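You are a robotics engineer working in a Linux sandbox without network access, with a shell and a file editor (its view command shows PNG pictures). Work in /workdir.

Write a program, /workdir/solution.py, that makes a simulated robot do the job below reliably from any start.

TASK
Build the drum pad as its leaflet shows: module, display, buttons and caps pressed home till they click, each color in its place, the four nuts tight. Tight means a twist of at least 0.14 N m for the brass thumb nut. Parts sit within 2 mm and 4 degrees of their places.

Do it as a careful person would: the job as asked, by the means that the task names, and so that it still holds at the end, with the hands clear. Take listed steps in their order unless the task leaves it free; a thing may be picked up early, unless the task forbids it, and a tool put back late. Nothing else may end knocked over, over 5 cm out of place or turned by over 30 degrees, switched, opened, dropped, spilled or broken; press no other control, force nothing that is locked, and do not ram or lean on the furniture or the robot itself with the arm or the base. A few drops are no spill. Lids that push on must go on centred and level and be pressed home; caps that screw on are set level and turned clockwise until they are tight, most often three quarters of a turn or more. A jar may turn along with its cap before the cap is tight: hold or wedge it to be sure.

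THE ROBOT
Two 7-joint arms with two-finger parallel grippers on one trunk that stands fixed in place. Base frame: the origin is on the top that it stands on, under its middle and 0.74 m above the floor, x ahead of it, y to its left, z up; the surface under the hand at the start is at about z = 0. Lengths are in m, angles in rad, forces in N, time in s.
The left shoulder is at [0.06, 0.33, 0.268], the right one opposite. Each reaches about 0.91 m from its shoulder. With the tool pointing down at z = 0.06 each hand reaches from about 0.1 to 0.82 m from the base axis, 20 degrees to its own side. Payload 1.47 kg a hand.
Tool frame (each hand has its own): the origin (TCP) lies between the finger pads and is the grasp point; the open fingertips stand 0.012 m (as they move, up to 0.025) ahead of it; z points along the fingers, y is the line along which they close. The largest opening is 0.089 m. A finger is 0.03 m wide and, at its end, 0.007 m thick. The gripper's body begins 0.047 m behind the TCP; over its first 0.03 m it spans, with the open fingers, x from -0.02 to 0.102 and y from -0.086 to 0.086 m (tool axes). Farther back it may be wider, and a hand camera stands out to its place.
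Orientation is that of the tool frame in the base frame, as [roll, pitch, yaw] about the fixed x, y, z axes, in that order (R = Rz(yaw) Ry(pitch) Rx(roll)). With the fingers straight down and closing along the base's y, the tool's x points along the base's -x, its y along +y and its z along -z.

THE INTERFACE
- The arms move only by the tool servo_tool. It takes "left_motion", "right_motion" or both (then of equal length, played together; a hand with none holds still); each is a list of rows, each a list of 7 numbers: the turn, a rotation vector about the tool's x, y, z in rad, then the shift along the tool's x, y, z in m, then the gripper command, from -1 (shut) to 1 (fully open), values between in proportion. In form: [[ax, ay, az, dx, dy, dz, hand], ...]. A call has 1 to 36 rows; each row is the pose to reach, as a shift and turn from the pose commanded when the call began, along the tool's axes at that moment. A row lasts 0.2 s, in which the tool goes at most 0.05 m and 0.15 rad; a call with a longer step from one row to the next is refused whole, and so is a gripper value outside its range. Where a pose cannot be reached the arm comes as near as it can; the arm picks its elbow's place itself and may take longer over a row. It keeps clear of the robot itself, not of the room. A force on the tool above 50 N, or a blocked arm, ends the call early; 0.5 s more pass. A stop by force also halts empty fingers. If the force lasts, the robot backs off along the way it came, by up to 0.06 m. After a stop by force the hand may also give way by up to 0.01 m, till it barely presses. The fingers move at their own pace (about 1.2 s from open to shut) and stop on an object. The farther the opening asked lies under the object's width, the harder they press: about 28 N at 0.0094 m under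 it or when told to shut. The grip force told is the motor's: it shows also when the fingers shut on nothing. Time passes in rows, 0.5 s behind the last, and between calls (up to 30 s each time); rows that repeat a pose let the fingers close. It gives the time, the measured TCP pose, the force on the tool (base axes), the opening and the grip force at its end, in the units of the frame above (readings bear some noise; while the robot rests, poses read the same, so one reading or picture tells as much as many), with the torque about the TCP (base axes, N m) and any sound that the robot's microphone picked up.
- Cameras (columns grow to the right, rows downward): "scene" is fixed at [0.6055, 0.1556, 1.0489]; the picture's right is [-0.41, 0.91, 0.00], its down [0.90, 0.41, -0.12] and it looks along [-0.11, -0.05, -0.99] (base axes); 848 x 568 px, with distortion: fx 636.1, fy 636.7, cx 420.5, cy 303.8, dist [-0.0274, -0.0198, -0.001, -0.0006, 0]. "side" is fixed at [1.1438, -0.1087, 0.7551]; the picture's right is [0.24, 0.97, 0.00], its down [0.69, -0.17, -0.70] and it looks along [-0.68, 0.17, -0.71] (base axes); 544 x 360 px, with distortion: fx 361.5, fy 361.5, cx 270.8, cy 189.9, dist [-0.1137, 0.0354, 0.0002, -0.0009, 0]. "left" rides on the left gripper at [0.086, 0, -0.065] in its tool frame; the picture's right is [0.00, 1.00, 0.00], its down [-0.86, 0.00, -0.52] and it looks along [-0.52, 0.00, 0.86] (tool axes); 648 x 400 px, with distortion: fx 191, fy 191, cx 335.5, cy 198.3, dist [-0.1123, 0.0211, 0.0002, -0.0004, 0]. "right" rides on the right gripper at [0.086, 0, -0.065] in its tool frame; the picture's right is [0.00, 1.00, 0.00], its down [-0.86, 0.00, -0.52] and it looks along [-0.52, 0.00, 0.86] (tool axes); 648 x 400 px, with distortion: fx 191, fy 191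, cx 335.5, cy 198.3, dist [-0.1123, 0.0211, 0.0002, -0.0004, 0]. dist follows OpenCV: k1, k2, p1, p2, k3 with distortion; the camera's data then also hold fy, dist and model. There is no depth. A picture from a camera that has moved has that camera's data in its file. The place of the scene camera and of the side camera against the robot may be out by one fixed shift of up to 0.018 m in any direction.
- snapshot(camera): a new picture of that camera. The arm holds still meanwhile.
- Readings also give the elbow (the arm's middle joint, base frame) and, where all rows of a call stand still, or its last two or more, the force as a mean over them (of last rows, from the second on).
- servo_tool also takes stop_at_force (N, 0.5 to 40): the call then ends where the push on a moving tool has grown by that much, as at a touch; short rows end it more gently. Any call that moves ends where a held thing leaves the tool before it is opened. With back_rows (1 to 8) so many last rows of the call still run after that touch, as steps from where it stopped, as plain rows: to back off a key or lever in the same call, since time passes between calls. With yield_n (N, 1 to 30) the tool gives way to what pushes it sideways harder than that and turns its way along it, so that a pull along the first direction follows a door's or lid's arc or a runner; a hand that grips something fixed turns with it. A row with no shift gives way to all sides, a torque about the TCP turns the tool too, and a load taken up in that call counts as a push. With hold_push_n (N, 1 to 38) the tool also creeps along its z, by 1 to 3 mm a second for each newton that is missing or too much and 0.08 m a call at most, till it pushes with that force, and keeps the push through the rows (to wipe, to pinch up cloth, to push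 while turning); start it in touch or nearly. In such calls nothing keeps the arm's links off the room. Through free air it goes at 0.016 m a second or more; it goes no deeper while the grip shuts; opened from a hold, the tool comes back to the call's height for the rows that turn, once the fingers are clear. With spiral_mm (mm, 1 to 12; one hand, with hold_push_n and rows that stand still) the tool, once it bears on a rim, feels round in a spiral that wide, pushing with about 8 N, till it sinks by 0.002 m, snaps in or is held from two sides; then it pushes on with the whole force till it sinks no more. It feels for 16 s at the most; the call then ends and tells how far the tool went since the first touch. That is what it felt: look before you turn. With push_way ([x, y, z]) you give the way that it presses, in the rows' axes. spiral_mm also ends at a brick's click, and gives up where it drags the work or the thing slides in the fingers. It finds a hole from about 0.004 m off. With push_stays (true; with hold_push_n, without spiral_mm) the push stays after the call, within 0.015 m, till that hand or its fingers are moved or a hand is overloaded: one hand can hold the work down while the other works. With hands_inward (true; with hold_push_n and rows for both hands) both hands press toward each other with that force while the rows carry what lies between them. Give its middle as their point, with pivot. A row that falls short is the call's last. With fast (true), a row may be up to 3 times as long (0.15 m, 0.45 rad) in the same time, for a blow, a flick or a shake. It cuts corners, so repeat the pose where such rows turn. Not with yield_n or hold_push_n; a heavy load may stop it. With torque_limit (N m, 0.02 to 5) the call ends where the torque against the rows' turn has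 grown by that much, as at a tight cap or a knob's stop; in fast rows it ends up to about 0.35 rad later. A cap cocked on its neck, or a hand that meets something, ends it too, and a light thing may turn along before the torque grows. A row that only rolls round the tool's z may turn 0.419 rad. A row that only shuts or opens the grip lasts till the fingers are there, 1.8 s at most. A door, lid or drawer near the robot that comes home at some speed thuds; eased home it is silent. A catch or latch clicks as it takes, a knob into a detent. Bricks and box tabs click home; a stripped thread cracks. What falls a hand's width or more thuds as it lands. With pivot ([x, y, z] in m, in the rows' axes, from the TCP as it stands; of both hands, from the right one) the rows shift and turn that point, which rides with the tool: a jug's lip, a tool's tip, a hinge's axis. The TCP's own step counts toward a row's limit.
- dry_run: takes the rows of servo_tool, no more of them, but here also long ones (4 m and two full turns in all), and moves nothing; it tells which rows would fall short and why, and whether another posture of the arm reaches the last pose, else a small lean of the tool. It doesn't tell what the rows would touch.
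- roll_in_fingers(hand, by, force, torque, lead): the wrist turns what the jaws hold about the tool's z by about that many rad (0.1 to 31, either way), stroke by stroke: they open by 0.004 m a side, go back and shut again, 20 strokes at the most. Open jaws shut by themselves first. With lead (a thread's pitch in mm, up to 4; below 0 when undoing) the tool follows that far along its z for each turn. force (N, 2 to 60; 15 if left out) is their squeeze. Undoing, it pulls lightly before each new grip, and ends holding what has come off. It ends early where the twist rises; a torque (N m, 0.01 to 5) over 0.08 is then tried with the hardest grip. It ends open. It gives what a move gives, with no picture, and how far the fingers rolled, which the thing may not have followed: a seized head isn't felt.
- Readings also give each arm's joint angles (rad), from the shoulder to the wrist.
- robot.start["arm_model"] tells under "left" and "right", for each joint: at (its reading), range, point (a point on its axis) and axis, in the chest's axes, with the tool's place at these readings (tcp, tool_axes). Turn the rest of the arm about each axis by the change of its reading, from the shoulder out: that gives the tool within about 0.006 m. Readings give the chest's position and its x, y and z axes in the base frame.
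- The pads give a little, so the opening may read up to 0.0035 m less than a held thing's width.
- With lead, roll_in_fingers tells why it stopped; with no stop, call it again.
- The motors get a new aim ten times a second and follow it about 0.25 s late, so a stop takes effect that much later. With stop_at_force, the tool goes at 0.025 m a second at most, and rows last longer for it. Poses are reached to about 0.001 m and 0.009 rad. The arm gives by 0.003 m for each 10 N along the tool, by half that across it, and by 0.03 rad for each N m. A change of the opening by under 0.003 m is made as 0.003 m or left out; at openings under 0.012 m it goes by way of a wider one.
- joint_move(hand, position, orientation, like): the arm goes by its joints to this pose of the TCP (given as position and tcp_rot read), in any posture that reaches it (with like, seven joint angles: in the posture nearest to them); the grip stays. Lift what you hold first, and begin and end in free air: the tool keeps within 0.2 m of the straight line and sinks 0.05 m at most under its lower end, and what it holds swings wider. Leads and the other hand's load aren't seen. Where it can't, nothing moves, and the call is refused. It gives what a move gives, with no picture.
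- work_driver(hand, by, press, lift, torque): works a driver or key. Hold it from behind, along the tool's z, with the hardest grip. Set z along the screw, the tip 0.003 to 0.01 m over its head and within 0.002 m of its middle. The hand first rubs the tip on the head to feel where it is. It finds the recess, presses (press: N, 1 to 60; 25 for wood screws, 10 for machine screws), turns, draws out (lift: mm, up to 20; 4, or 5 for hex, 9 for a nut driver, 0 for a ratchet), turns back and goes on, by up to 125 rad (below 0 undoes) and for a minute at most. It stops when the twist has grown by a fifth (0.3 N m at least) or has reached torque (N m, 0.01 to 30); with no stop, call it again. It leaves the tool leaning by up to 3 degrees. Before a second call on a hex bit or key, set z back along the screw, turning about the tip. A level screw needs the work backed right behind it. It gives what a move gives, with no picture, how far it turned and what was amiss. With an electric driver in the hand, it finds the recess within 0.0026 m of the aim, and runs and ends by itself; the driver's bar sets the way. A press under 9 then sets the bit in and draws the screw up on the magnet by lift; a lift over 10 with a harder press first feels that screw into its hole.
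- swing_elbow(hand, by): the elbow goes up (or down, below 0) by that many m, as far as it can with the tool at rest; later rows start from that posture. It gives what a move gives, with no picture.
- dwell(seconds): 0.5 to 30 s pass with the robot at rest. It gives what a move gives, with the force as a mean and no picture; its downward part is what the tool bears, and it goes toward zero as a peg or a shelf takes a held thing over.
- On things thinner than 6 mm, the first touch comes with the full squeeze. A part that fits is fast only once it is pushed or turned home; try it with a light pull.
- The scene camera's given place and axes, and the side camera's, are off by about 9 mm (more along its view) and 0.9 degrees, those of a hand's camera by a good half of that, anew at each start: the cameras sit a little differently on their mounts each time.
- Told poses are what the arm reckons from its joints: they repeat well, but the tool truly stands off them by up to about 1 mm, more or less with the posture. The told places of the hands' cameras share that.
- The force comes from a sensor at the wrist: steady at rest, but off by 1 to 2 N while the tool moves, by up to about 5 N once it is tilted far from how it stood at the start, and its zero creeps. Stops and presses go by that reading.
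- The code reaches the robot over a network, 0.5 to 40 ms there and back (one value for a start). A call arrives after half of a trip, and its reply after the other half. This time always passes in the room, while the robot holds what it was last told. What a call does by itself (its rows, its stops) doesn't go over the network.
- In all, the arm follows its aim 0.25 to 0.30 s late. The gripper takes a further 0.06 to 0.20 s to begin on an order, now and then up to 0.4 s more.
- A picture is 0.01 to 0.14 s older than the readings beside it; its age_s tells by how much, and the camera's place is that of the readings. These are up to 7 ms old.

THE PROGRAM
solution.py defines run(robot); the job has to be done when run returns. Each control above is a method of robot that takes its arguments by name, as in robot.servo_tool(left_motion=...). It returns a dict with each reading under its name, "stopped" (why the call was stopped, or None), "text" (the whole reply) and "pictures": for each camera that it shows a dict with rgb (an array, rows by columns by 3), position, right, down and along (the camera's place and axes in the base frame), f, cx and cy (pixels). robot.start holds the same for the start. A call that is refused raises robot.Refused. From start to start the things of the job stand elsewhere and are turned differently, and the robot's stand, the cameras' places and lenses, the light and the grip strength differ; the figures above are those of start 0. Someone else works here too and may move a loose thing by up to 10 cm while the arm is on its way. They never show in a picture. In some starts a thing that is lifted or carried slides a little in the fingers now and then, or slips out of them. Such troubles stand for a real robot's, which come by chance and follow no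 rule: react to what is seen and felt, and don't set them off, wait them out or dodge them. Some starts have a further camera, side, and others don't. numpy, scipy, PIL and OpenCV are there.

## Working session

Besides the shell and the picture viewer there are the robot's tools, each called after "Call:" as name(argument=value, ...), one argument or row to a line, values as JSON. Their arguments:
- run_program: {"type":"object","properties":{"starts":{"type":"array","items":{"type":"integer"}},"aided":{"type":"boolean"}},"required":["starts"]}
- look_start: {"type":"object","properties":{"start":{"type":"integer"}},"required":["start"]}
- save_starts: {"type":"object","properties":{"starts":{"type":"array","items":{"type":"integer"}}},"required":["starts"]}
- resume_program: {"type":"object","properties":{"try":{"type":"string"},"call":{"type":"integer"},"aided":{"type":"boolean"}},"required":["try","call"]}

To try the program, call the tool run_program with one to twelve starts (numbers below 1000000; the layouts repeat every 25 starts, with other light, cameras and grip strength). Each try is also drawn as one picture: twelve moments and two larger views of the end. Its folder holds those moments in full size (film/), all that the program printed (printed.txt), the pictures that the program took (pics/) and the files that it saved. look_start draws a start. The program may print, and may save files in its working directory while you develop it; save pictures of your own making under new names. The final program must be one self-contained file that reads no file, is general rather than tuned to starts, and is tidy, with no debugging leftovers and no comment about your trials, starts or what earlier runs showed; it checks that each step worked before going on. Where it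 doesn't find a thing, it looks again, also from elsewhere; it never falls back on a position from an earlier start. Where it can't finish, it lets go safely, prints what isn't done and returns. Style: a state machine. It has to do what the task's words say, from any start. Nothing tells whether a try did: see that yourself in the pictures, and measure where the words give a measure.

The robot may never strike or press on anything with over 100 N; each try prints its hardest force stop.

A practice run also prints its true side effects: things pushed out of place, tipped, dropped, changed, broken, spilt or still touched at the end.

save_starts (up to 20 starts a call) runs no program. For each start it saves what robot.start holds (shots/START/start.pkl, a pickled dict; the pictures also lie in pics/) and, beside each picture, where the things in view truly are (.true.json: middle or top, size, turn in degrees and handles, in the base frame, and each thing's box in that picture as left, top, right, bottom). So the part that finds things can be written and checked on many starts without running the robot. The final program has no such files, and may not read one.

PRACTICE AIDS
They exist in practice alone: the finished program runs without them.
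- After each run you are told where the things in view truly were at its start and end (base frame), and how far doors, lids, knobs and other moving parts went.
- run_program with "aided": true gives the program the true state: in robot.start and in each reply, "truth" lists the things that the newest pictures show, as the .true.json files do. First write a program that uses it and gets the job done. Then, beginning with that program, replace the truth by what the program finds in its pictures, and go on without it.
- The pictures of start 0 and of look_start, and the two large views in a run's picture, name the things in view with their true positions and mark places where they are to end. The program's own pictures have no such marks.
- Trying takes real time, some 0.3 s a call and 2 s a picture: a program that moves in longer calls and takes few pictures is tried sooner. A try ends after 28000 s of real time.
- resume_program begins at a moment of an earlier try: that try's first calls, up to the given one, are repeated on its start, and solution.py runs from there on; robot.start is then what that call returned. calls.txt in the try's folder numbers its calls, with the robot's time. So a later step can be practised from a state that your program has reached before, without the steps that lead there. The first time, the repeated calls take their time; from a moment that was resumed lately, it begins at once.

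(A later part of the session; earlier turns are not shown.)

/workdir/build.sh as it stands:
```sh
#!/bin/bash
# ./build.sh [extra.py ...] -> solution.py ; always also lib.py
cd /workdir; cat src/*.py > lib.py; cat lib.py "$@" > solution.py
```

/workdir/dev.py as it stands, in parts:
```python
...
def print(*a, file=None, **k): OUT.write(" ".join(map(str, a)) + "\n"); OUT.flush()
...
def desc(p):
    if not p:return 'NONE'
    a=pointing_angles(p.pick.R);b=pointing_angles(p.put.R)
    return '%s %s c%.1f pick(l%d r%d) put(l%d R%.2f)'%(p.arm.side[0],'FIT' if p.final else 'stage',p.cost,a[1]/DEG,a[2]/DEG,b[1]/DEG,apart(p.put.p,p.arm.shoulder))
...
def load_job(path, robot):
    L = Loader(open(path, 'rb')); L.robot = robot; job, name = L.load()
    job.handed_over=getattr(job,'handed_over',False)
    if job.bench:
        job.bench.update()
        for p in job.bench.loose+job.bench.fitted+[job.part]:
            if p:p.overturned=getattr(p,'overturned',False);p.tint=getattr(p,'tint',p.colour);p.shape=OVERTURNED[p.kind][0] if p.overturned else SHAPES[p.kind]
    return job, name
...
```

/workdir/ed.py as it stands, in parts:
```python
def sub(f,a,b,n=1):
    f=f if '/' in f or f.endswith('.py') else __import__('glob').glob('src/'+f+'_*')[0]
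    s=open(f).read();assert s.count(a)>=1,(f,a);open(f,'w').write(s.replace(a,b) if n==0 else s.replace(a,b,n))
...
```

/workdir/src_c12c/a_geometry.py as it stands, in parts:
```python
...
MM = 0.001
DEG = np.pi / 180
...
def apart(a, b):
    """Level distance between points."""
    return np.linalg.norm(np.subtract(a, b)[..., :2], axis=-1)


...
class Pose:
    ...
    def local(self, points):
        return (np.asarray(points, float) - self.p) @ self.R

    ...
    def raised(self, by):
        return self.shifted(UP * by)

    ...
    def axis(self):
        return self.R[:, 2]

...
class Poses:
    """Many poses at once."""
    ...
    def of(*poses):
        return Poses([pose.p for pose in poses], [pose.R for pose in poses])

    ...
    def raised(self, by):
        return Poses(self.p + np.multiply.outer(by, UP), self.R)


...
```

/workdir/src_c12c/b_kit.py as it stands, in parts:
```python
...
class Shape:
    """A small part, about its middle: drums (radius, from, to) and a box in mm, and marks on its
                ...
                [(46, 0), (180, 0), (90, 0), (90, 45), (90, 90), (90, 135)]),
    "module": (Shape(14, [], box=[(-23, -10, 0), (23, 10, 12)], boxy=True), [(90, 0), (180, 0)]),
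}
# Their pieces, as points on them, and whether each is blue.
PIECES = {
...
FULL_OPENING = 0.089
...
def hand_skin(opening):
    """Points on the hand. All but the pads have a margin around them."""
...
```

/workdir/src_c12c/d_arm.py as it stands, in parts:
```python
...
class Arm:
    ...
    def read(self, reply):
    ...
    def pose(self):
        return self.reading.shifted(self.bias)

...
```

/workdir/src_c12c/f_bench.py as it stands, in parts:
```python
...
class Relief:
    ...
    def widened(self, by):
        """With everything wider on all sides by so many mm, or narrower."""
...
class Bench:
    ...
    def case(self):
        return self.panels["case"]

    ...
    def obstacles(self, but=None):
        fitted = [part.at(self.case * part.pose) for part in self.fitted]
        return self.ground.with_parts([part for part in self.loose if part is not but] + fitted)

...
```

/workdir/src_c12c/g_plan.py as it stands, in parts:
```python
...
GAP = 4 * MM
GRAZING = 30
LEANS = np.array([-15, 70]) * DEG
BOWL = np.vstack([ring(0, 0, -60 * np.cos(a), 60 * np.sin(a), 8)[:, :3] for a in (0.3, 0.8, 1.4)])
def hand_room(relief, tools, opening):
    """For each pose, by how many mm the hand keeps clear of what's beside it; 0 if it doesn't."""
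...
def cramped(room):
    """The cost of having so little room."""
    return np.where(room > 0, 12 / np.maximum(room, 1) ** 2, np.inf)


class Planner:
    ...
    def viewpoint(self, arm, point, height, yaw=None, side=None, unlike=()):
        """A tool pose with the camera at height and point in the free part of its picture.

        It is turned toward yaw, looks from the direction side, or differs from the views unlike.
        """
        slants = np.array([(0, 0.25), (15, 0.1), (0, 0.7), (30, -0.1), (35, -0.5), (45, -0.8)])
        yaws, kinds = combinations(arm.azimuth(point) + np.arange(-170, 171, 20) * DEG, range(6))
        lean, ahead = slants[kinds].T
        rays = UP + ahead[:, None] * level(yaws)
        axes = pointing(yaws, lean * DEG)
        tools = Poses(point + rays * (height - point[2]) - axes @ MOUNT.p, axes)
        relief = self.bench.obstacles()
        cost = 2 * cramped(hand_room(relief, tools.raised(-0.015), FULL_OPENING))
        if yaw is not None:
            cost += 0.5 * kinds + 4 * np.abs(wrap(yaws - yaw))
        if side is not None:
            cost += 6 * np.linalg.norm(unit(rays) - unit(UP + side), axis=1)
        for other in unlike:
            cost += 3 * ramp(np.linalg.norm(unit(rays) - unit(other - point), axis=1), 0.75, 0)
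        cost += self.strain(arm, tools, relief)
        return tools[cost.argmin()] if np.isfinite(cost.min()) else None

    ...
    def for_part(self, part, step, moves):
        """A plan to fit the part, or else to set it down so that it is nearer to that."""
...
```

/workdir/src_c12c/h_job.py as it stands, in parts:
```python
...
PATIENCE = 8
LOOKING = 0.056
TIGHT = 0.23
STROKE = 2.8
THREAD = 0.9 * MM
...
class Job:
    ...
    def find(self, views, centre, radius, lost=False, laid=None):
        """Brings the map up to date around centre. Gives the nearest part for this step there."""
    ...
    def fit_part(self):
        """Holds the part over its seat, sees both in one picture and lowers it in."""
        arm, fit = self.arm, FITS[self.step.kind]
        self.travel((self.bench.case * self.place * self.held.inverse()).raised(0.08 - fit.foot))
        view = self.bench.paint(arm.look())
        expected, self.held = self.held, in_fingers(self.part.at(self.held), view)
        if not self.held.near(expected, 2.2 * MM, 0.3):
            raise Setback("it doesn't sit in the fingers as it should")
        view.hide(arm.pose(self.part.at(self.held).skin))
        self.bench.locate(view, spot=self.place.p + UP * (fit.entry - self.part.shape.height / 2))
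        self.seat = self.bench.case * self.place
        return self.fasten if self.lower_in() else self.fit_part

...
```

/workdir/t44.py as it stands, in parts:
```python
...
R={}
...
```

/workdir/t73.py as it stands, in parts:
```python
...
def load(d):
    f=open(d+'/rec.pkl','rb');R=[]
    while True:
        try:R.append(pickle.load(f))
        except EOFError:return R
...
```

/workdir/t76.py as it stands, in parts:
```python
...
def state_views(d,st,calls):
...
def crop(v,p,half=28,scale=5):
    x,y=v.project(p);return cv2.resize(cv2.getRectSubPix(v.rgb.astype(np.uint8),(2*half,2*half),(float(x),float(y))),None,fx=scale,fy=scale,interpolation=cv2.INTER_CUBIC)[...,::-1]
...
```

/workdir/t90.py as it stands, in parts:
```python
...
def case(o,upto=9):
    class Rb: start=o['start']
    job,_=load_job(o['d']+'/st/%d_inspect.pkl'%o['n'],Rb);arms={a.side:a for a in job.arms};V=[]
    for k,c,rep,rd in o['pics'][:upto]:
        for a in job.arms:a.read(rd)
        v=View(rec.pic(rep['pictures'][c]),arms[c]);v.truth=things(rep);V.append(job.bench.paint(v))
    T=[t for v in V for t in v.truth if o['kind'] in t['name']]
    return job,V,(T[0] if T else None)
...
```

```bash
cd /workdir && cat rec.py t76.py; sed -n 1,75p runs/033_start54/out.txt | grep -v "look" | cut -c1-200 | tail -45; ls runs/033_start54 runs/033_start54/st
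```

```text
import pickle
def load(d):
    out=[];f=open(d+'/rec.pkl','rb')
    while True:
        try: out.append(pickle.load(f))
        except Exception: return out
def pic(p):
    import cv2
    p=dict(p)
    if p['rgb'].ndim<3: p['rgb']=cv2.imdecode(p['rgb'],1)
    return p
def things(o):
    T=o.get('truth',[]);return T['things'] if isinstance(T,dict) else T
def views(d,upto=10**9,first=0):
    import lib
    r=load(d)
    class Rb: start=r[0][2]
    arms={s:lib.Arm(Rb,s) for s in('left','right')};V=[]
    for k,(name,kw,o) in enumerate(r):
        if isinstance(o,tuple) or k>upto:continue
        if 'left_position' in o:
            for a in arms.values():a.read(o)
        if name=='snapshot' and k>=first:
            c=kw['camera'];v=lib.View(pic(o['pictures'][c]),arms.get(c));v.name=c;v.call=k;v.truth=things(o);v.w=arms[c].opening if c in arms else None;V.append(v)
    return arms,V,r
def draw(v,edges,scale=2,im=None,col=(255,0,255)):
    import cv2,numpy as np
    if im is None: im=cv2.resize(v.rgb.astype(np.uint8),None,fx=scale,fy=scale,interpolation=cv2.INTER_CUBIC)
    for p in v.project(edges[:,:3]):
        if np.abs(p).max()<3000: cv2.circle(im,tuple(np.round(((p+.5)*scale-.5)*16).astype(int)),16,col,-1,cv2.LINE_AA,4)
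    return im
import sys,pickle,numpy as np,cv2
exec(open('lib.py').read());exec(open('dev.py').read().split("def versus")[0].replace("OUT = open('out.txt', 'w')","OUT=sys.stdout")); exec("class Saver"+open('dev.py').read().split("class Saver")[1].split("STATES =")[0])
import rec
def state_views(d,st,calls):
    r=rec.load(d)
    class Rb: start=r[0][2]
    job,name=load_job(d+'/st/'+st,Rb);arms={a.side:a for a in job.arms};V=[]
    for k,(n,kw,o) in enumerate(r):
        if isinstance(o,tuple) or k>max(calls):continue
        if 'left_position' in o:
            for a in job.arms:a.read(o)
        if n=='snapshot' and k in calls:
            c=kw['camera'];v=View(rec.pic(o['pictures'][c]),arms.get(c));v.call=k;v.truth=things(o);V.append(v)
    return job,V
def crop(v,p,half=28,scale=5):
    x,y=v.project(p);return cv2.resize(cv2.getRectSubPix(v.rgb.astype(np.uint8),(2*half,2*half),(float(x),float(y))),None,fx=scale,fy=scale,interpolation=cv2.INTER_CUBIC)[...,::-1]
if __name__=='__main__':
    rows=[]
    for st,a,b in(('405_inspect.pkl',405,413),('792_inspect.pkl',792,804),('781_set_down.pkl',0,0)):
        if not a:continue
        import os
        st=min((f for f in os.listdir('runs/028_start127/st') if 'inspect' in f),key=lambda f:abs(int(f.split('_')[0])-a))
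        a=int(st.split('_')[0])
        job,V=state_views('runs/028_start127',st,range(a,a+13));p=job.part.pose.p
        print(st,[v.call for v in V],job.part.pose.axis.round(2),[(v.camera.p-p).round(3) for v in V])
        row=[crop(v,p) for v in V][:4];rows.append(np.hstack(row+[0*row[0]]*(4-len(row))))
    cv2.imwrite('v/a.png',np.vstack(rows))
     #18 25.5 r servo n7 [ 438.1 -153.8  134.8] w88.7 F [0.2, 0.0, 0.1] Tz -0.02 q3 0.377  
  fit_edges n212 share 0.95 [ 0.55  0.17  0.98 -0.08  0.06 -0.43]
  fit_edges n212 share 0.92 [-0.7   0.1   0.71 -0.12 -0.01 -0.48]
  fit_edges n184 share 0.98 [-0.52  1.28  0.37 -0.11 -0.4  -0.51]
  fit_edges n184 share 0.92 [ 0.19  0.88  0.25 -0.06 -0.1   1.  ]
     #20 28.0 r servo n7 [ 304.1 -444.3  360.3] w88.7 F [0.3, -0.2, 0.1] Tz -0.01 q3 -0.129  
     #21 30.1 l servo n7 [416.3 131.6 134.6] w88.7 F [0.3, -0.1, -0.1] Tz 0.0 q3 0.365  
     #23 32.9 l servo n10 [448.2 205.1 134.5] w88.7 F [-0.1, -0.3, 0.0] Tz 0.0 q3 0.159  
     #25 34.7 l servo n6 [630.6 238.3 144.7] w88.7 F [0.2, -0.1, 0.1] Tz -0.01 q3 0.01  
     #27 36.0 l servo n3 [628.9  93.8 144.6] w88.7 F [-0.2, 0.0, -0.1] Tz -0.01 q3 0.103  
     #29 37.3 l servo n3 [627.2 -50.2 144.4] w88.7 F [-0.1, -0.5, 0.0] Tz 0.0 q3 0.159  
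     #31 39.0 l servo n4 [435.1 -83.3 135.3] w88.7 F [-0.1, 0.0, 0.1] Tz 0.0 q3 0.024  
     #33 41.1 l servo n7 [486.6 -29.6 134.8] w88.7 F [-0.1, -0.5, -0.1] Tz 0.0 q3 0.265  
  fit_edges n170 share 0.98 [-0.04 -0.78 -2.77  0.05 -0.29  0.67]
  fit_edges n170 share 0.98 [ 0.82  0.57 -2.64 -0.48  0.52  0.56]
  fit_edges n184 share 0.91 [-0.74  0.8  -3.19 -0.21 -0.4   0.62]
  fit_edges n184 share 0.93 [-0.36  0.99 -2.72 -0.34 -0.11 -0.91]
  fit_edges n566 share 0.96 [ 1.31  3.95  7.73 -0.22 -0.07 -0.07]
  fit_edges n80 share 0.81 [ 0.3  -0.66 -0.    0.   -0.    0.14]
  parts 17 bias [array([0. , 0. , 0.2]), array([-0.3,  0.7,  1.1])]
STATE #34 41.1 take_panel the board wall 196
     #35 72.7 l servo n5 [ 468.7 -110.    79.6] w27.5 F [0.1, -0.5, -0.1] Tz 0.0 q3 0.257  
  fit_edges n180 share 0.88 [ 0.84 -0.12  0.53 -0.08  0.9  -0.26]
     #37 74.8 l servo n7 [432.  175.3 103.3] w27.5 F [0.2, 0.0, -0.3] Tz 0.0 q3 0.197  
  fit_edges n164 share 0.98 [-0.2  -0.15  0.09 -0.   -0.    0.08]
     #39 75.9 l servo n2 [432.2 175.2 103.3] w27.5 F [0.1, -0.1, -0.3] Tz 0.01 q3 0.197  
     #40 78.6 l servo n11 [431.7 175.2  52. ] w27.5 F [0.0, 0.1, -0.2] Tz 0.01 q3 0.192 {'stop_at_force': 6} 
     #41 79.8 l servo n1 [431.8 175.1  52. ] w20.1 F [0.6, -0.1, 0.0] Tz 0.01 q3 0.192  
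STATE #41 79.8 fit_panel the board wall 229
     #42 83.8 l servo n17 [ 469.6 -109.2   80.1] w20.1 F [0.1, 0.0, -0.9] Tz 0.01 q3 0.269  
  fit_edges n170 share 0.98 [-0.12  0.42  0.79 -0.14  0.18 -0.1 ]
  held [ -0.14 -15.87  27.3 ] [0.06 0.72 0.1 ] ERR [ -1.25   1.58 -19.32] tilt 1.0/1 yaw 0.01
     #44 84.6 l servo n1 [ 469.6 -109.1   80.1] w20.1 F [0.1, 0.1, -0.8] Tz 0.01 q3 0.269  
     #45 86.0 l servo n4 [ 469.5 -109.8   63.5] w20.1 F [0.1, 0.0, -0.8] Tz 0.0 q3 0.26 {'stop_at_force': 5} 
     #46 86.7 l servo n1 [ 470.6 -109.6   62.8] w20.1 F [0.2, -0.4, -0.9] Tz 0.01 q3 0.26  
     #47 87.5 l servo n1 [ 470.  -110.9   61.8] w20.1 F [0.1, 0.1, -1.1] Tz 0.01 q3 0.258  
     #48 88.2 l servo n1 [ 470.2 -110.6   61. ] w20.1 F [0.0, -0.1, -1.0] Tz 0.0 q3 0.258  
     #49 89.3 l servo n4 [ 470.  -110.7   58.1] w20.1 F [-0.5, 0.4, -0.4] Tz 0.0 q3 0.258 {'stop_at_force': 4} {'stopped': 'stopped in row 3: F was asked; the commanded p'}
     #50 90.1 l servo n1 [ 470.  -109.8   56. ] w20.1 F [0.5, -0.4, -1.0] Tz 0.0 q3 0.258  
     #51 90.8 l servo n1 [ 469.9 -110.    53.2] w20.1 F [0.2, 0.0, -1.0] Tz 0.01 q3 0.257  
     #52 91.7 l servo n1 [ 469.9 -110.2   52.7] w20.1 F [-1.1, 0.8, 1.5] Tz 0.02 q3 0.257  
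     #53 92.5 l servo n1 [ 469.8 -110.6   52.1] w20.1 F [-1.6, -0.1, 2.6] Tz 0.05 q3 0.255  
     #54 93.2 l servo n1 [ 469.8 -110.6   52. ] w20.1 F [-2.3, 0.2, 4.7] Tz 0.05 q3 0.255  
     #55 94.0 l servo n1 [ 469.8 -110.6   52. ] w20.1 F [-3.0, 1.1, 6.7] Tz -0.12 q3 0.255  
     #56 94.7 l servo n1 [ 469.8 -109.5   51.8] w20.1 F [0.3, -1.1, 0.5] Tz -0.01 q3 0.255  
runs/033_start54:
calls.txt
film
film.png
out.txt
pics
printed.txt
rec.pkl
solution.py
st

runs/033_start54/st:
0_survey.pkl
112_take_part.pkl
115_set_down.pkl
120_inspect.pkl
124_take_part.pkl
132_inspect.pkl
142_take_part.pkl
147_set_down.pkl
152_inspect.pkl
162_take_part.pkl
166_set_down.pkl
171_inspect.pkl
175_take_part.pkl
179_fit_part.pkl
192_press.pkl
193_inspect.pkl
198_take_part.pkl
206_inspect.pkl
219_take_part.pkl
222_set_down.pkl
232_inspect.pkl
236_take_part.pkl
248_inspect.pkl
253_inspect.pkl
258_take_part.pkl
261_fit_part.pkl
275_press.pkl
34_take_panel.pkl
41_fit_panel.pkl
58_inspect.pkl
67_take_part.pkl
74_inspect.pkl
83_inspect.pkl
90_recover.pkl
94_inspect.pkl
```

```bash
cd /workdir && grep -n "passed its limit" runs/033_start52/out.txt | cut -c1-200; sed -n '/STATE #23[0-9]/,/STATE #26[0-9]/p' runs/033_start52/out.txt | cut -c1-230 | head -60; grep -c "passed its limit" runs/0[23]*/out.txt | grep -v ":0"
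```

```text
339:     #279 526.0 l servo n11 [455.6  28.   70.6] w55.5 F [-0.5, 0.4, 2.2] Tz -0.03 q3 -0.127  {'stopped': 'stopped in row 11: the force on the tool passed its limit at 50 N (the readings are from'}
STATE #231 433.1 inspect the slate display at (0, 52) wall 818
     #232 434.9 r servo n5 [539.   -4.2 105.1] w56.5 F [-0.4, -0.1, 0.1] Tz -0.01 q3 0.51  
     #233 look right
     #234 437.3 r servo n9 [530.  -20.8  93.8] w56.5 F [-0.4, 0.3, 0.3] Tz -0.01 q3 0.18  
     #235 look right
  part sc 0.57 lead 0.57 tilt 0 r FIT c1.0 pick(l0 r0) put(l0 R0.38) ERR [-0.3   1.08  0.  ] tilt 0.0/0 yaw -0.87
STATE #235 437.3 take_part the slate display at (0, 52) wall 830
     #236 444.2 r servo n2 [530.  -20.9  93.8] w38.5 F [-0.5, 0.2, 0.2] Tz -0.02 q3 0.185  
     #237 446.8 r servo n10 [529.9 -20.8  44.4] w38.5 F [-0.4, 0.1, 0.4] Tz -0.01 q3 0.168 {'stop_at_force': 6} 
     #238 447.9 r servo n1 [530.  -20.8  44.6] w30.0 F [-0.1, 0.6, 0.9] Tz -0.01 q3 0.168  
     #239 451.0 r servo n11 [ 508.4 -102.2  111.8] w30.0 F [-0.2, 0.2, 0.5] Tz -0.03 q3 0.358  
     #240 452.2 r joint n0 [ 509.4 -101.9  112.5] w30.0 F [-0.4, 0.1, 0.2] Tz -0.04 q3 0.063  
     #241 453.4 r servo n1 [520.  -69.4 111. ] w30.0 F [0.2, 0.6, 0.4] Tz -0.05 q3 0.517  
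     #242 454.7 r joint n0 [520.1 -69.3 111. ] w30.0 F [-0.3, -0.1, 0.2] Tz -0.03 q3 0.023  
     #243 456.2 r servo n4 [519.5 -36.   97. ] w30.0 F [0.1, 0.0, 0.2] Tz -0.01 q3 0.03  
     #244 457.6 r servo n1 [519.4 -36.   96.9] w59.5 F [0.2, 0.2, 0.3] Tz 0.0 q3 0.03  
     #245 458.5 r servo n2 [518.9 -35.8 146.9] w59.5 F [0.3, 0.1, 0.3] Tz 0.0 q3 0.066  
     #246 look right
DROP display [([0.53, -0.051, 0.019], 180, -132.0)]
STATE #246 458.5 inspect the slate display at (0, 52) wall 854
     #247 462.4 r servo n9 [ 305.8 -444.1  360.2] w88.7 F [-0.3, 0.4, 0.5] Tz -0.01 q3 -0.077  
     #248 464.8 l servo n9 [547.4 -30.1 103.2] w56.0 F [0.1, 0.0, 0.5] Tz -0.01 q3 -0.049  
     #249 look left
     #250 468.3 l servo n10 [529.7 -20.8  93. ] w56.0 F [0.2, 0.2, 0.1] Tz -0.01 q3 -0.37  
     #251 look left
     #252 480.2 l servo n14 [524.2 -45.7  64.1] w56.0 F [0.0, -0.2, 0.1] Tz 0.0 q3 0.04  
     #253 look left
     #254 482.5 l servo n8 [472.4 -42.5  63.7] w56.0 F [0.0, -0.2, 0.3] Tz 0.0 q3 -0.054  
     #255 look left
     #256 485.6 l servo n12 [533.5 -59.8  69.6] w57.3 F [-3.4, 1.9, 10.4] Tz -0.05 q3 -0.398  
     #257 486.5 l servo n2 [533.4 -59.9  69.5] w57.3 F [-3.1, 2.0, 10.3] Tz -0.06 q3 -0.396  
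     #258 487.4 l servo n1 [530.9 -61.2  68. ] w58.7 F [-8.2, 3.8, 18.2] Tz -0.09 q3 -0.4  
     #259 look left
  part sc 0.57 lead 0.57 tilt 179 l stage c29.8 pick(l-14 r0) put(l69 R0.56) ERR [ 0.13  0.08 -0.5 ] tilt 180.0/180 yaw 2.97
STATE #259 487.4 take_part the slate display at (0, 52) wall 914
     #260 493.9 l servo n9 [538.7 -42.   77.6] w38.0 F [0.2, -0.2, 0.3] Tz -0.02 q3 -0.08  
     #261 494.8 l servo n2 [538.7 -42.1  77.8] w38.0 F [0.1, -0.4, 0.4] Tz -0.01 q3 -0.08  
     #262 495.6 l servo n1 [537.9 -43.2  86.4] w38.0 F [0.5, 0.0, 0.3] Tz -0.02 q3 -0.073  
     #263 498.1 l servo n10 [538.6 -43.6  37.5] w38.0 F [0.1, -0.2, 0.1] Tz -0.01 q3 -0.059 {'stop_at_force': 6} 
     #264 499.3 l servo n1 [538.5 -43.4  38.5] w30.0 F [0.3, 0.2, 0.2] Tz 0.0 q3 -0.059  
STATE #264 499.3 set_down the slate display at (0, 52) wall 937
runs/030_start217/out.txt:1
runs/033_start52/out.txt:1
runs/033_start54/out.txt:1
```

```bash
cd /workdir && cat > t103.py <<'E'
from t76 import *
for d,st,calls in (('runs/033_start54','83_inspect.pkl',[90]),('runs/033_start54','94_inspect.pkl',[105,107]),('runs/033_start52','246_inspect.pkl',[256,258])):
    r=rec.load(d)
    class Rb: start=r[0][2]
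    job,name=load_job(d+'/st/'+st,Rb);arm=job.arms[1];rel=job.bench.obstacles()
    for c in calls:
        arm.read(r[c][2]);T=arm.pose
        for w in (FULL_OPENING,LOOKING):
            P=T(hand_skin(round(w,3)));g=P[:,2]-rel.widened(2)(P);k=g.argmin()
            print(d,c,w,'least gap %.1f'%(g.min()/MM),'tool pt',(hand_skin(round(w,3))[k]/MM).round(),'case pt',(job.bench.case.local(P[k])/MM).round(), hand_room(rel,Poses.of(T).raised(-.015),w))
E
OMP_NUM_THREADS=1 python3 t103.py; grep -n -B6 "passed its limit" runs/030_start217/out.txt | cut -c1-200; grep -n "STATE" runs/033_start52/out.txt | sed -n '/#26[0-9]/,/#29/p'; cat runs/027_start118/printed.txt
```

```text
runs/033_start54 90 0.089 least gap 34.4 tool pt [-15. -44.  12.] case pt [91.  7. 10.] [8.]
runs/033_start54 90 0.056 least gap 1.2 tool pt [-15. -28.  22.] case pt [107.   5.   1.] [0.]
runs/033_start54 105 0.089 least gap 33.1 tool pt [-15. -44.  12.] case pt [87.  6.  9.] [8.]
runs/033_start54 105 0.056 least gap -0.3 tool pt [-10. -28.  22.] case pt [104.   9.  -0.] [0.]
runs/033_start54 107 0.089 least gap 32.2 tool pt [-15. -44.  12.] case pt [87.  6.  8.] [8.]
runs/033_start54 107 0.056 least gap -1.2 tool pt [  0. -28.  22.] case pt [105.  19.  -1.] [0.]
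runs/033_start52 256 0.089 least gap 33.4 tool pt [-15. -44.  12.] case pt [-56. -53.   9.] [12.]
runs/033_start52 256 0.056 least gap 0.1 tool pt [  5. -28.  22.] case pt [-44. -76.   0.] [0.]
runs/033_start52 258 0.089 least gap 31.5 tool pt [-15. -44.  12.] case pt [-55. -50.   7.] [12.]
runs/033_start52 258 0.056 least gap -1.7 tool pt [ 10. -28.  22.] case pt [-38. -75.  -2.] [0.]
539-     #434 519.1 l servo n1 [ 435.2 -109.1   72.8] w29.1 F [0.6, -0.2, 1.1] Tz 0.0 q3 -0.108  
540-  pressed calls 7 over floor 9.7 False
541-     #435 519.9 l servo n1 [ 435.  -108.9   77. ] w29.1 F [0.4, 0.0, -0.2] Tz -0.01 q3 -0.108  
542-     #436 520.6 l servo n1 [ 436.1 -108.8   76.8] w29.1 F [0.4, -0.2, 0.1] Tz 0.0 q3 -0.106  
543-     #437 521.4 l servo n1 [ 436.3 -109.1   75.6] w29.1 F [0.3, -0.4, 0.0] Tz 0.0 q3 -0.106  
544-     #438 522.7 l servo n5 [ 436.6 -109.    72.9] w29.1 F [0.2, -0.2, 0.8] Tz 0.0 q3 -0.105 {'stop_at_force': 4} {'stopped': 'stopped in row 4: F was asked; the commanded p'}
545:     #439 523.7 l servo n1 [ 436.8 -108.7   73.1] w29.1 F [0.4, -0.3, 0.0] Tz 0.0 q3 -0.105  {'stopped': 'stopped in row 1: the force on the tool passed its limit at 50 N (the readings are from '}
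323:STATE #264 499.3 set_down the slate display at (0, 52) wall 937
332:STATE #272 513.3 inspect the slate display at (0, 52) wall 956
342:STATE #279 526.0 recover the slate display at (0, 52) wall 973
348:STATE #284 531.9 inspect the slate display at (0, 52) wall 983
362:STATE #296 550.3 take_part the slate display at (0, 52) wall 1009
Setback with the blue module at (-54, 19): it doesn't go in.
Setback with the brass nut at (-100, 72): it left the fingers.
Setback with the yellow cap at (-38, 52): it left the fingers.
All done.
```

```bash
cd /workdir && cat ed.py && cat > p1.py <<'E'
from ed import *
sub('g','''        cost = 2 * cramped(hand_room(relief, tools.raised(-0.015), FULL_OPENING))
''','''        cost = 2 * cramped(np.minimum(*(hand_room(relief, tools.raised(-0.015), opening)
                                        for opening in (LOOKING, FULL_OPENING))))
''')
sub('g','''GRAZING = 30
''','''LOOKING = 0.056
GRAZING = 30
''')
sub('h','''LOOKING = 0.056
''','')
E
python3 p1.py
./sm4 033 | cut -c1-900; cat t96.py
```

```text
def sub(f,a,b,n=1):
    f=f if '/' in f or f.endswith('.py') else __import__('glob').glob('src/'+f+'_*')[0]
    s=open(f).read();assert s.count(a)>=1,(f,a);open(f,'w').write(s.replace(a,b) if n==0 else s.replace(a,b,n))
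def between(f,a,b,new):
    f=f if '/' in f or f.endswith('.py') else __import__('glob').glob('src/'+f+'_*')[0]
    s=open(f).read();i=s.index(a);j=s.index(b,i+1);open(f,'w').write(s[:i]+new+s[j:])
runs/033_start50
[#55 0/0 l FIT c1.2 (l0 r0) (l0] 
  DROP dis 180 [#74 179/180 l c29.4 (l-14 r0) (l70] !no way to take ! sear [#138 179/180 l c29.2 (l-14 r0) (l70] set_ [#156 90/90 l c8.5 (l-14 r0) (l70] set_ [#174 0/0 r FIT c0.7 (l0 r0) (l0] 
  DROP dis 46 [#189 46/46 r c6.5 (l0 r0) (l46] [#205 46/46 r c6.8 (l0 r0) (l46] set_ [#231 0/0 r FIT c1.9 (l0 r0) (l0] fit_ [#250 0/0 l FIT c1.6 (l0 r0) (l0] 
  DROP mod 0 [#267 0/0 r c7.9 (l0 r0) (l0] set_ [#283 0/0 r FIT c1.0 (l0 r0) (l0] 
  DROP mod 90 [#294 90/90 r c26.8 (l0 r0) (l0] set_ [#316 90/90 r c25.6 (l0 r0) (l0] set_ [#334 89/90 l c12.0 (l-7 r0) (l69] [#344 90/90 l c25.6 (l0 r0) (l0] set_ [#368 89/90 l c14.5 (l-7 r0) (l69] set_ [#386 0/0 r FIT c2.7 (l0 r0) (l0] fit_
runs/033_start51
[#57 0/0 l FIT c0.4 (l0 r0) (l0] 
  DROP dis 180 [#74 179/180 l c28.8 (l-14 r0) (l70] set_ [#98 89/90 l c8.0 (l-14 r0) (l70] set_ [#116 0/0 l FIT c1.6 (l0 r0) (l0] 
  DROP dis 180 [#127 179/180 l c28.3 (l-14 r0) (l70] set_ [#148 90/90 l c8.0 (l-14 r0) (l70] set_ [#166 0/0 l FIT c1.2 (l0 r0) (l0] fit_ [#188 0/0 r FIT c1.1 (l0 r0) (l0] 
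  DROP mod 0 [#202 0/0 r FIT c0.5 (l0 r0) (l0] 
  DROP mod 175 [#218 179/175 r FIT c0.5 (l0 r0) (l0] [#228 179/175 l c33.8 (l-7 r0) (l69] set_ sear !it is nowhere to be seen! sear !it is nowhere to be seen! sear !it is nowhere to be seen! sear !it is nowhere to be seen! sear !it is nowhere to be seen! sear !it is nowhere to be seen! sear !it is nowhere to be seen! sear !it is nowhere to be seen! sear !it is nowhere to be seen! fini
runs/033_start52
[#71 22/23 l c6.4 (l0 r0) (l22] set_ [#85 0/0 r FIT c0.7 (l0 r0) (l0] 
  DROP dis 180 [#100 179/180 r FIT c0.7 (l0 r0) (l0] [#114 179/180 l c29.5 (l-14 r0) (l69] set_ [#139 90/90 l c8.4 (l-14 r0) (l69] set_ [#163 0/0 r FIT c0.6 (l0 r0) (l0] !didn't close! sear [#218 0/0 r c5.3 (l0 r0) (l0] set_ [#231 0/0 r FIT c1.0 (l0 r0) (l0] 
  DROP dis 180 [#246 179/180 l c29.8 (l-14 r0) (l69] set_ !the left arm was stopped! [#284 89/90 l c8.8 (l-14 r0) (l69] set_ [#304 0/0 l FIT c0.8 (l0 r0) (l0] [#314 0/0 l FIT c0.7 (l0 r0) (l0] fit_ [#342 0/0 r FIT c2.0 (l0 r0) (l0] 
  DROP mod 90 [#355 89/90 r c31.8 (l-7 r0) (l-7] set_ [#378 90/90 l c15.1 (l-14 r0) (l69] set_ [#398 0/0 r FIT c1.0 (l0 r0) (l0] 
  DROP mod 0 [#416 0/0 r FIT c0.9 (l0 r0) (l0] fit_
runs/033_start54
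[#58 0/0 r FIT c0.9 (l0 r0) (l0] 
  DROP dis 90 [#74 89/90 r FIT c0.9 (l0 r0) (l0] !the left arm was stopped! [#94 90/90 l c8.6 (l-14 r0) (l70] set_ [#120 0/0 l FIT c0.9 (l0 r0) (l0] 
  DROP dis 180 [#132 179/180 l c28.8 (l-14 r0) (l70] set_ [#152 89/90 l c8.1 (l-14 r0) (l70] set_ [#171 0/0 l FIT c1.0 (l0 r0) (l0] fit_ [#193 0/0 r FIT c0.6 (l0 r0) (l0] 
  DROP mod 175 [#206 179/175 r c30.5 (l-7 r0) (l70] set_ [#232 0/0 r FIT c2.4 (l0 r0) (l0] 
  DROP mod 0 [#248 0/0 r FIT c3.9 (l0 r0) (l0] [#253 0/0 r FIT c2.1 (l0 r0) (l0] fit_
runs/033_start56
[#59 0/0 r FIT c0.9 (l0 r0) (l0] 
  DROP dis 180 [#72 179/180 r c33.3 (l-14 r0) (l70] set_ [#91 90/90 l c7.1 (l-14 r0) (l70] set_ [#123 0/0 l FIT c1.3 (l0 r0) (l0] 
  DROP dis  [#134 179/None l c29.4 (l-14 r0) (l70] set_ [#159 89/90 l c7.8 (l-14 r0) (l70] set_ [#177 0/0 l FIT c0.8 (l0 r0) (l0] fit_ [#220 0/0 r FIT c1.1 (l0 r0) (l0] 
  DROP mod 0 [#239 0/0 r FIT c1.0 (l0 r0) (l0] 
  DROP mod 0 [#250 0/0 r FIT c1.0 (l0 r0) (l0] fit_
runs/033_start57
[#51 0/0 l FIT c0.8 (l0 r0) (l0] 
  DROP dis 102 [#67 89/102 l c7.3 (l-14 r0) (l70] set_ [#88 0/0 l FIT c1.2 (l0 r0) (l0] 
  DROP dis 46 [#99 45/46 l FIT c1.2 (l0 r0) (l0] [#107 45/46 l c6.1 (l-14 r0) (l30] set_ [#125 0/0 l FIT c0.9 (l0 r0) (l0] fit_ [#150 0/0 l FIT c0.9 (l0 r0) (l0] 
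  DROP mod 175 [#164 179/175 l c32.3 (l-14 r0) (l70] set_ [#185 90/90 l c10.7 (l-14 r0) (l70] set_ [#203 0/0 l FIT c2.3 (l0 r0) (l0] 
  DROP mod 175 [#214 179/175 l c28.3 (l-14 r0) (l69] set_ sear !it is nowhere to be seen! sear !it is nowhere to be seen! sear !it is nowhere to be seen! sear !it is nowhere to be seen! sear !it is nowhere to be seen! sear !it is nowhere to be seen! sear !it is nowhere to be seen! sear !it is nowhere to be seen! sear !it is nowhere to be seen! fini
runs/033_start60
[#55 0/0 l c5.7 (l0 r0) (l0] set_ [#70 0/0 r FIT c0.5 (l0 r0) (l0] 
  DROP dis 180 [#88 179/180 r c35.1 (l-14 r0) (l70] set_ [#112 90/90 l c7.3 (l-14 r0) (l70] set_ [#133 0/0 l FIT c1.1 (l0 r0) (l0] 
  DROP dis 90 sear [#181 89/90 l c8.4 (l-14 r0) (l70] set_ [#201 0/0 l FIT c0.7 (l0 r0) (l0] fit_ [#275 15/17 r c8.7 (l11 r2) (l27] set_ [#291 0/0 r FIT c0.8 (l0 r0) (l0] 
  DROP mod 175 [#313 179/175 l c31.1 (l-14 r0) (l70] [#331 179/175 l c30.0 (l-14 r0) (l70] set_ sear !it is nowhere to be seen! sear !it is nowhere to be seen! sear !it is nowhere to be seen! sear !it is nowhere to be seen! sear !it is nowhere to be seen! sear !it is nowhere to be seen! sear !it is nowhere to be seen! sear !it is nowhere to be seen! sear !it is nowhere to be seen! fini
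runs/033_start63
[#66 0/0 l FIT c0.9 (l0 r0) (l0] 
  DROP dis  !no way to take ! !no way to take ! !no way to take ! !no way to take ! !no way to take ! !no way to take ! !no way to take ! !no way to take ! !no way to take ! fini SKIPPED the slate display at ( [#230 0/None r c7.3 (l0 r0) (l0] set_ [#242 0/None r FIT c0.6 (l0 r0) (l0] 
  DROP mod  [#255 90/None r c22.1 (l-14 r0) (l70] set_ [#284 0/None r FIT c1.0 (l0 r0) (l0] 
  DROP mod  [#299 0/None r FIT c2.0 (l0 r0) (l0] fit_
exec(open('t90.py').read().split("\nif __name__")[0])
rng=np.random.default_rng(1);R={}
for s in sys.argv[1:]:
    d='runs/032_start'+s;r0=pickle.load(open(d+'/rec.pkl','rb'))
    class Rb: start=r0[2]
    st=sorted((f for f in os.listdir(d+'/st') if 'inspect' in f),key=lambda f:int(f.split('_')[0]))[0]
    job,_=load_job(d+'/st/'+st,Rb);B=job.bench
    for kind,tilt in (('display',180),('module',180),('module',90),('display',90)):
        step=next(s for s in STEPS if s.kind==kind);old=next((p for p in B.loose if p.kind==kind),None)
        if not old:continue
        B.loose.remove(old);rel=B.obstacles();n=0
        while n<4:
            p=B.mat((rng.uniform(-.38,.38),rng.uniform(-.17,.05),0))
            if (abs(rel.widened(28)(p)-MAT)>MM):continue
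            n+=1;A=Rotation.from_euler('ZXZ',[rng.uniform(0,7),tilt*DEG,0]).as_matrix();part=Part(kind,step.colour,Pose(p,A),True);part.pose=part.pose.at_height(MAT+part.shape.depth(A))
            B.loose.append(part);plan=job.planner.for_part(part,step,0);B.loose.remove(part)
            R.setdefault((kind,tilt),[]).append(int((plan.put*plan.pick.inverse()*part.pose).tilt/DEG) if plan else None)
        B.loose.append(old)
for k in R:print(k,R[k])
```

```bash
cd /workdir && cat > p1.py <<'E'
from ed import *
sub('b','''    "module": (Shape(14, [], box=[(-23, -10, 0), (23, 10, 12)], boxy=True), [(90, 0), (180, 0)]),
''','''    "module": (Shape(14, [], box=[(-23, -10, 0), (23, 10, 12)], boxy=True),
               [(90, 0), (90, 90), (180, 0)]),
''')
E
python3 p1.py; ./build.sh dev.py e4.py; for s in 51 57 60; do grep -E "^STATE" runs/033_start$s/out.txt | grep -B3 -A1 -m1 " search the blue" | cut -c1-80; done; cat t98.py | head -40; cat t101.py | head -30
```

```text
STATE #241 441.1 take_part the blue module at (-54, 19) wall 776
STATE #249 457.4 set_down the blue module at (-54, 19) wall 792
STATE #265 481.3 inspect the blue module at (-54, 19) wall 832
STATE #276 499.9 search the blue module at (-54, 19) wall 875
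STATE #305 548.8 recover the blue module at (-54, 19) wall 1000
STATE #224 423.0 take_part the blue module at (-54, 19) wall 776
STATE #227 432.1 set_down the blue module at (-54, 19) wall 785
STATE #235 447.1 inspect the blue module at (-54, 19) wall 809
STATE #243 466.3 search the blue module at (-54, 19) wall 842
STATE #276 505.7 recover the blue module at (-54, 19) wall 971
STATE #346 561.5 take_part the blue module at (-54, 19) wall 1056
STATE #349 568.6 set_down the blue module at (-54, 19) wall 1064
STATE #354 578.4 inspect the blue module at (-54, 19) wall 1081
STATE #362 588.9 search the blue module at (-54, 19) wall 1101
STATE #394 626.7 recover the blue module at (-54, 19) wall 1200
exec(open('t90.py').read().split("\nif __name__")[0])
import time
D=[o for f in ('box.pkl','box2.pkl') for o in pickle.load(open(f,'rb'))];seen=set();n=0;t0=time.time()
for o in D[int(sys.argv[1])::2]:
    job,V,t=case(o,2)
    if not t:continue
    p=np.array(t['centre']);B=job.bench;key=(o['d'],o['kind'],t['tilt']//20)
    if len(B.showing(V,p))<2 or key in seen:continue
    seen.add(key);n+=1;step=next(s for s in STEPS if s.kind==o['kind'])
    a=B.find_parts(V,p,.07,step.colour,[]);b=B.find_parts(V,p,.07,step.colour,[step])
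    N=lambda F:sorted((x.kind,x.colour,int(x.pose.tilt/DEG/30+.5)*30) for x in F)
    me=max((x for x in b if x.kind==o['kind']),key=lambda x:x.score,default=None)
    ok=me and np.linalg.norm(me.pose.p-p)<.003 and abs(me.pose.tilt/DEG-t['tilt'])<10
    others=lambda F:[x for x in N(F) if x[0]!=o['kind']]
    extra=[(round(float(x.score),2),x.overturned) for x in b if x.kind==o['kind'] and x is not me]
    if not ok or others(a)!=others(b) and t['tilt']<40 or extra:print(o['d'][5:],o['n'],o['kind'],t['tilt'],'ok' if ok else 'BAD',me and round(float(me.score),2),'lost',[(x.kind,x.colour,round(float(x.score),2)) for x in a if x.kind!=o['kind'] and N([x])[0] not in N(b)],'extra',extra)
print(n,time.time()-t0)
exec(open('t90.py').read().split("\nif __name__")[0])
for o in pickle.load(open('box.pkl','rb'))+list(inspections('runs/032_start52',('display',)))[:1]:
    tr=[t for q in o['pics'] for t in things(q[2]) if o['kind'] in t['name']]
    if not tr or not 10<tr[0]['tilt']<40 or o['kind']!='display':continue
    job,V,t=case(o,2);p=np.array(t['centre']);B=job.bench
    grid = ground_grid(p, .03, 3 * MM, 0);grid[..., 2] = B.ground.widened(-4)(grid) + 9 * MM
    for r,c,q in blobs(V,grid,3*MM):
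        if c!='slate':continue
        F=match(Part('display','slate',Pose(q)),B.ground,V)
        print(o['d'][5:],((q-p)/MM).round(),[(round(float(f.score),2),round(float(np.mean([discoloured(f,v) for v in V])),2),int(f.pose.tilt/DEG),int(f.pose.yaw/DEG),int(np.linalg.norm(f.pose.p-p)/MM)) for f in F])
```

```bash
cd /workdir && cat > t104.py <<'E'
from t76 import *
rows=[]
for s,a,b in ((51,265,276),(57,235,243),(60,354,362)):
    d='runs/033_start%d'%s
    job,V=state_views(d,'%d_inspect.pkl'%a,range(a,b+1))
    t=[t for v in V for t in v.truth if 'module' in t['name']][-1];p=np.array(t['centre'])
    print(s,[v.call for v in V],t['centre'],t['tilt'],'expected',job.part.pose.p.round(3))
    q=job.part.pose.p;job.bench.loose.remove(job.part)
    for name,W,r in (('first two',V[:2],.07),('last two',V[-2:],.16)):
        f=job.find(W,q,r,lost=True)
        print('  ',name,f and (f.overturned,round(f.score,2),round(f.pose.tilt/DEG),((f.pose.p-p)/MM).round(1),f.pose.R[2].round(2)))
        if f:print('    ',desc(job.planner.for_part(f,job.step,1)))
    row=[crop(v,p,36,4) for v in V][:4];rows.append(np.hstack(row+[0*row[0]]*(4-len(row))))
cv2.imwrite('v/a.png',np.vstack(rows))
E
OMP_NUM_THREADS=1 python3 t104.py
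```

```text
51 [270, 272, 274, 276] [0.414, 0.172, 0.032] 90 expected [0.409 0.17  0.032]
   first two (True, 0.39, 90, array([0.1, 0.1, 0. ]), array([ 1., -0., -0.]))
     r stage c24.6 pick(l0 r0) put(l0 R0.61)
   last two (True, 0.55, 90, array([ 0.1,  0.1, -0. ]), array([ 1., -0., -0.]))
     r stage c24.6 pick(l0 r0) put(l0 R0.61)
57 [237, 239, 241, 243] [0.463, 0.284, 0.032] 90 expected [0.459 0.28  0.032]
   first two (True, 0.55, 90, array([-0.3,  0.6, -0. ]), array([ 1., -0.,  0.]))
     l stage c9.3 pick(l-14 r0) put(l69 R0.41)
   last two None
60 [356, 358, 360, 362] [0.459, 0.172, 0.032] 90 expected [0.461 0.17  0.034]
   first two (True, 0.38, 90, array([1.9, 0.1, 0. ]), array([ 1.,  0., -0.]))
     l stage c9.7 pick(l-14 r0) put(l70 R0.46)
   last two (True, 0.51, 90, array([ 2.6, -0.3,  0. ]), array([ 1., -0.,  0.]))
     l stage c9.2 pick(l-14 r0) put(l70 R0.46)
```

View /workdir/v/a.png

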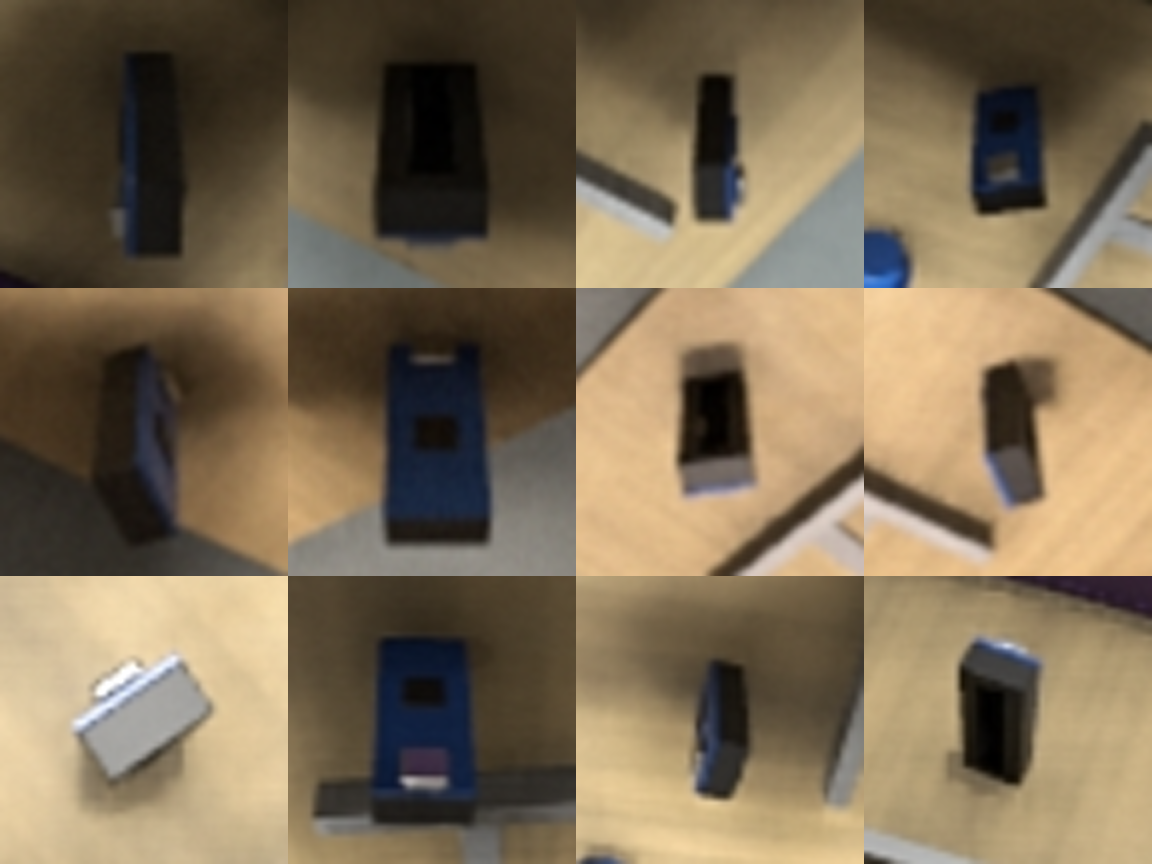

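```bash
cd /workdir && (OMP_NUM_THREADS=1 timeout 550 python3 t98.py 0 > o1.txt 2>&1 & OMP_NUM_THREADS=1 timeout 550 python3 t98.py 1 > o2.txt 2>&1; wait); cat o1.txt o2.txt | cut -c1-200; grep -E "^STATE|part sc|DROP" runs/033_start63/out.txt | sed -n 1,14p | cut -c1-160
```

```text
030_start200 57 module 0 ok 0.89 lost [] extra [(0.31, False)]
65 520.7203540802002
021_start81 203 module 0 ok 0.81 lost [('display', 'slate', 0.39)] extra [(0.4, False)]
030_start200 175 module 4 BAD None lost [] extra []
STATE #0 0.0 survey the board wall 0
STATE #38 49.8 take_panel the board wall 189
STATE #47 91.4 fit_panel the board wall 225
STATE #66 109.6 inspect the slate display at (0, 52) wall 272
  part sc 0.56 lead 0.56 tilt 0 l FIT c0.9 pick(l0 r0) put(l0 R0.66) ERR [ 0.52  1.12 -0.01] tilt 0.0/0 yaw -0.03
STATE #70 115.3 take_part the slate display at (0, 52) wall 281
DROP display []
STATE #80 131.8 inspect the slate display at (0, 52) wall 304
STATE #91 154.0 recover the slate display at (0, 52) wall 341
STATE #94 164.7 inspect the slate display at (0, 52) wall 350
STATE #108 187.4 recover the slate display at (0, 52) wall 388
STATE #113 200.6 inspect the slate display at (0, 52) wall 399
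STATE #127 221.7 recover the slate display at (0, 52) wall 433
STATE #130 232.3 inspect the slate display at (0, 52) wall 441
```

```bash
cd /workdir; pgrep -a python3; cat o1.txt o2.txt | cut -c1-200; diff -r src src_c12c; cat > t105.py <<'E'
from t76 import *
d='runs/033_start63'
job,V=state_views(d,'80_inspect.pkl',range(80,92));q=job.part.pose.p
print([v.call for v in V],q.round(3),[apart(q,a.shoulder).round(3) for a in job.arms],'mat',job.bench.mat.local(q).round(3))
job.bench.loose.remove(job.part)
f=job.find(V,q,.07,lost=True)
print(f and (f.overturned,round(f.score,2),round(f.pose.tilt/DEG),f.pose.p.round(3),f.pose.axis.round(2)))
if f:
    print(desc(job.planner.for_part(f,job.step,0)),[(o.kind,round(apart(o.pose.p,f.pose.p)/MM)) for o in job.bench.loose if apart(o.pose.p,f.pose.p)<.1])
row=[crop(v,q,50,3) for v in V][:4];cv2.imwrite('v/a.png',np.hstack(row))
E
OMP_NUM_THREADS=1 python3 t105.py
```

```text
030_start200 57 module 0 ok 0.89 lost [] extra [(0.31, False)]
65 520.7203540802002
021_start81 203 module 0 ok 0.81 lost [('display', 'slate', 0.39)] extra [(0.4, False)]
030_start200 175 module 4 BAD None lost [] extra []
diff -r src/b_kit.py src_c12c/b_kit.py
159,160c159
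<     "module": (Shape(14, [], box=[(-23, -10, 0), (23, 10, 12)], boxy=True),
<                [(90, 0), (90, 90), (180, 0)]),
---
>     "module": (Shape(14, [], box=[(-23, -10, 0), (23, 10, 12)], boxy=True), [(90, 0), (180, 0)]),
diff -r src/g_plan.py src_c12c/g_plan.py
8d7
< LOOKING = 0.056
103,104c102
<         cost = 2 * cramped(np.minimum(*(hand_room(relief, tools.raised(-0.015), opening)
<                                         for opening in (LOOKING, FULL_OPENING))))
---
>         cost = 2 * cramped(hand_room(relief, tools.raised(-0.015), FULL_OPENING))
diff -r src/h_job.py src_c12c/h_job.py
5a6
> LOOKING = 0.056
[80, 83, 85, 87, 89, 91] [ 0.41  -0.029  0.019] [np.float64(0.462), np.float64(0.501)] mat [0.18  0.075 0.019]
(True, 0.46, 180, array([ 0.349, -0.045,  0.01 ]), array([-0., -0., -1.]))
NONE [('display', 0)]
```

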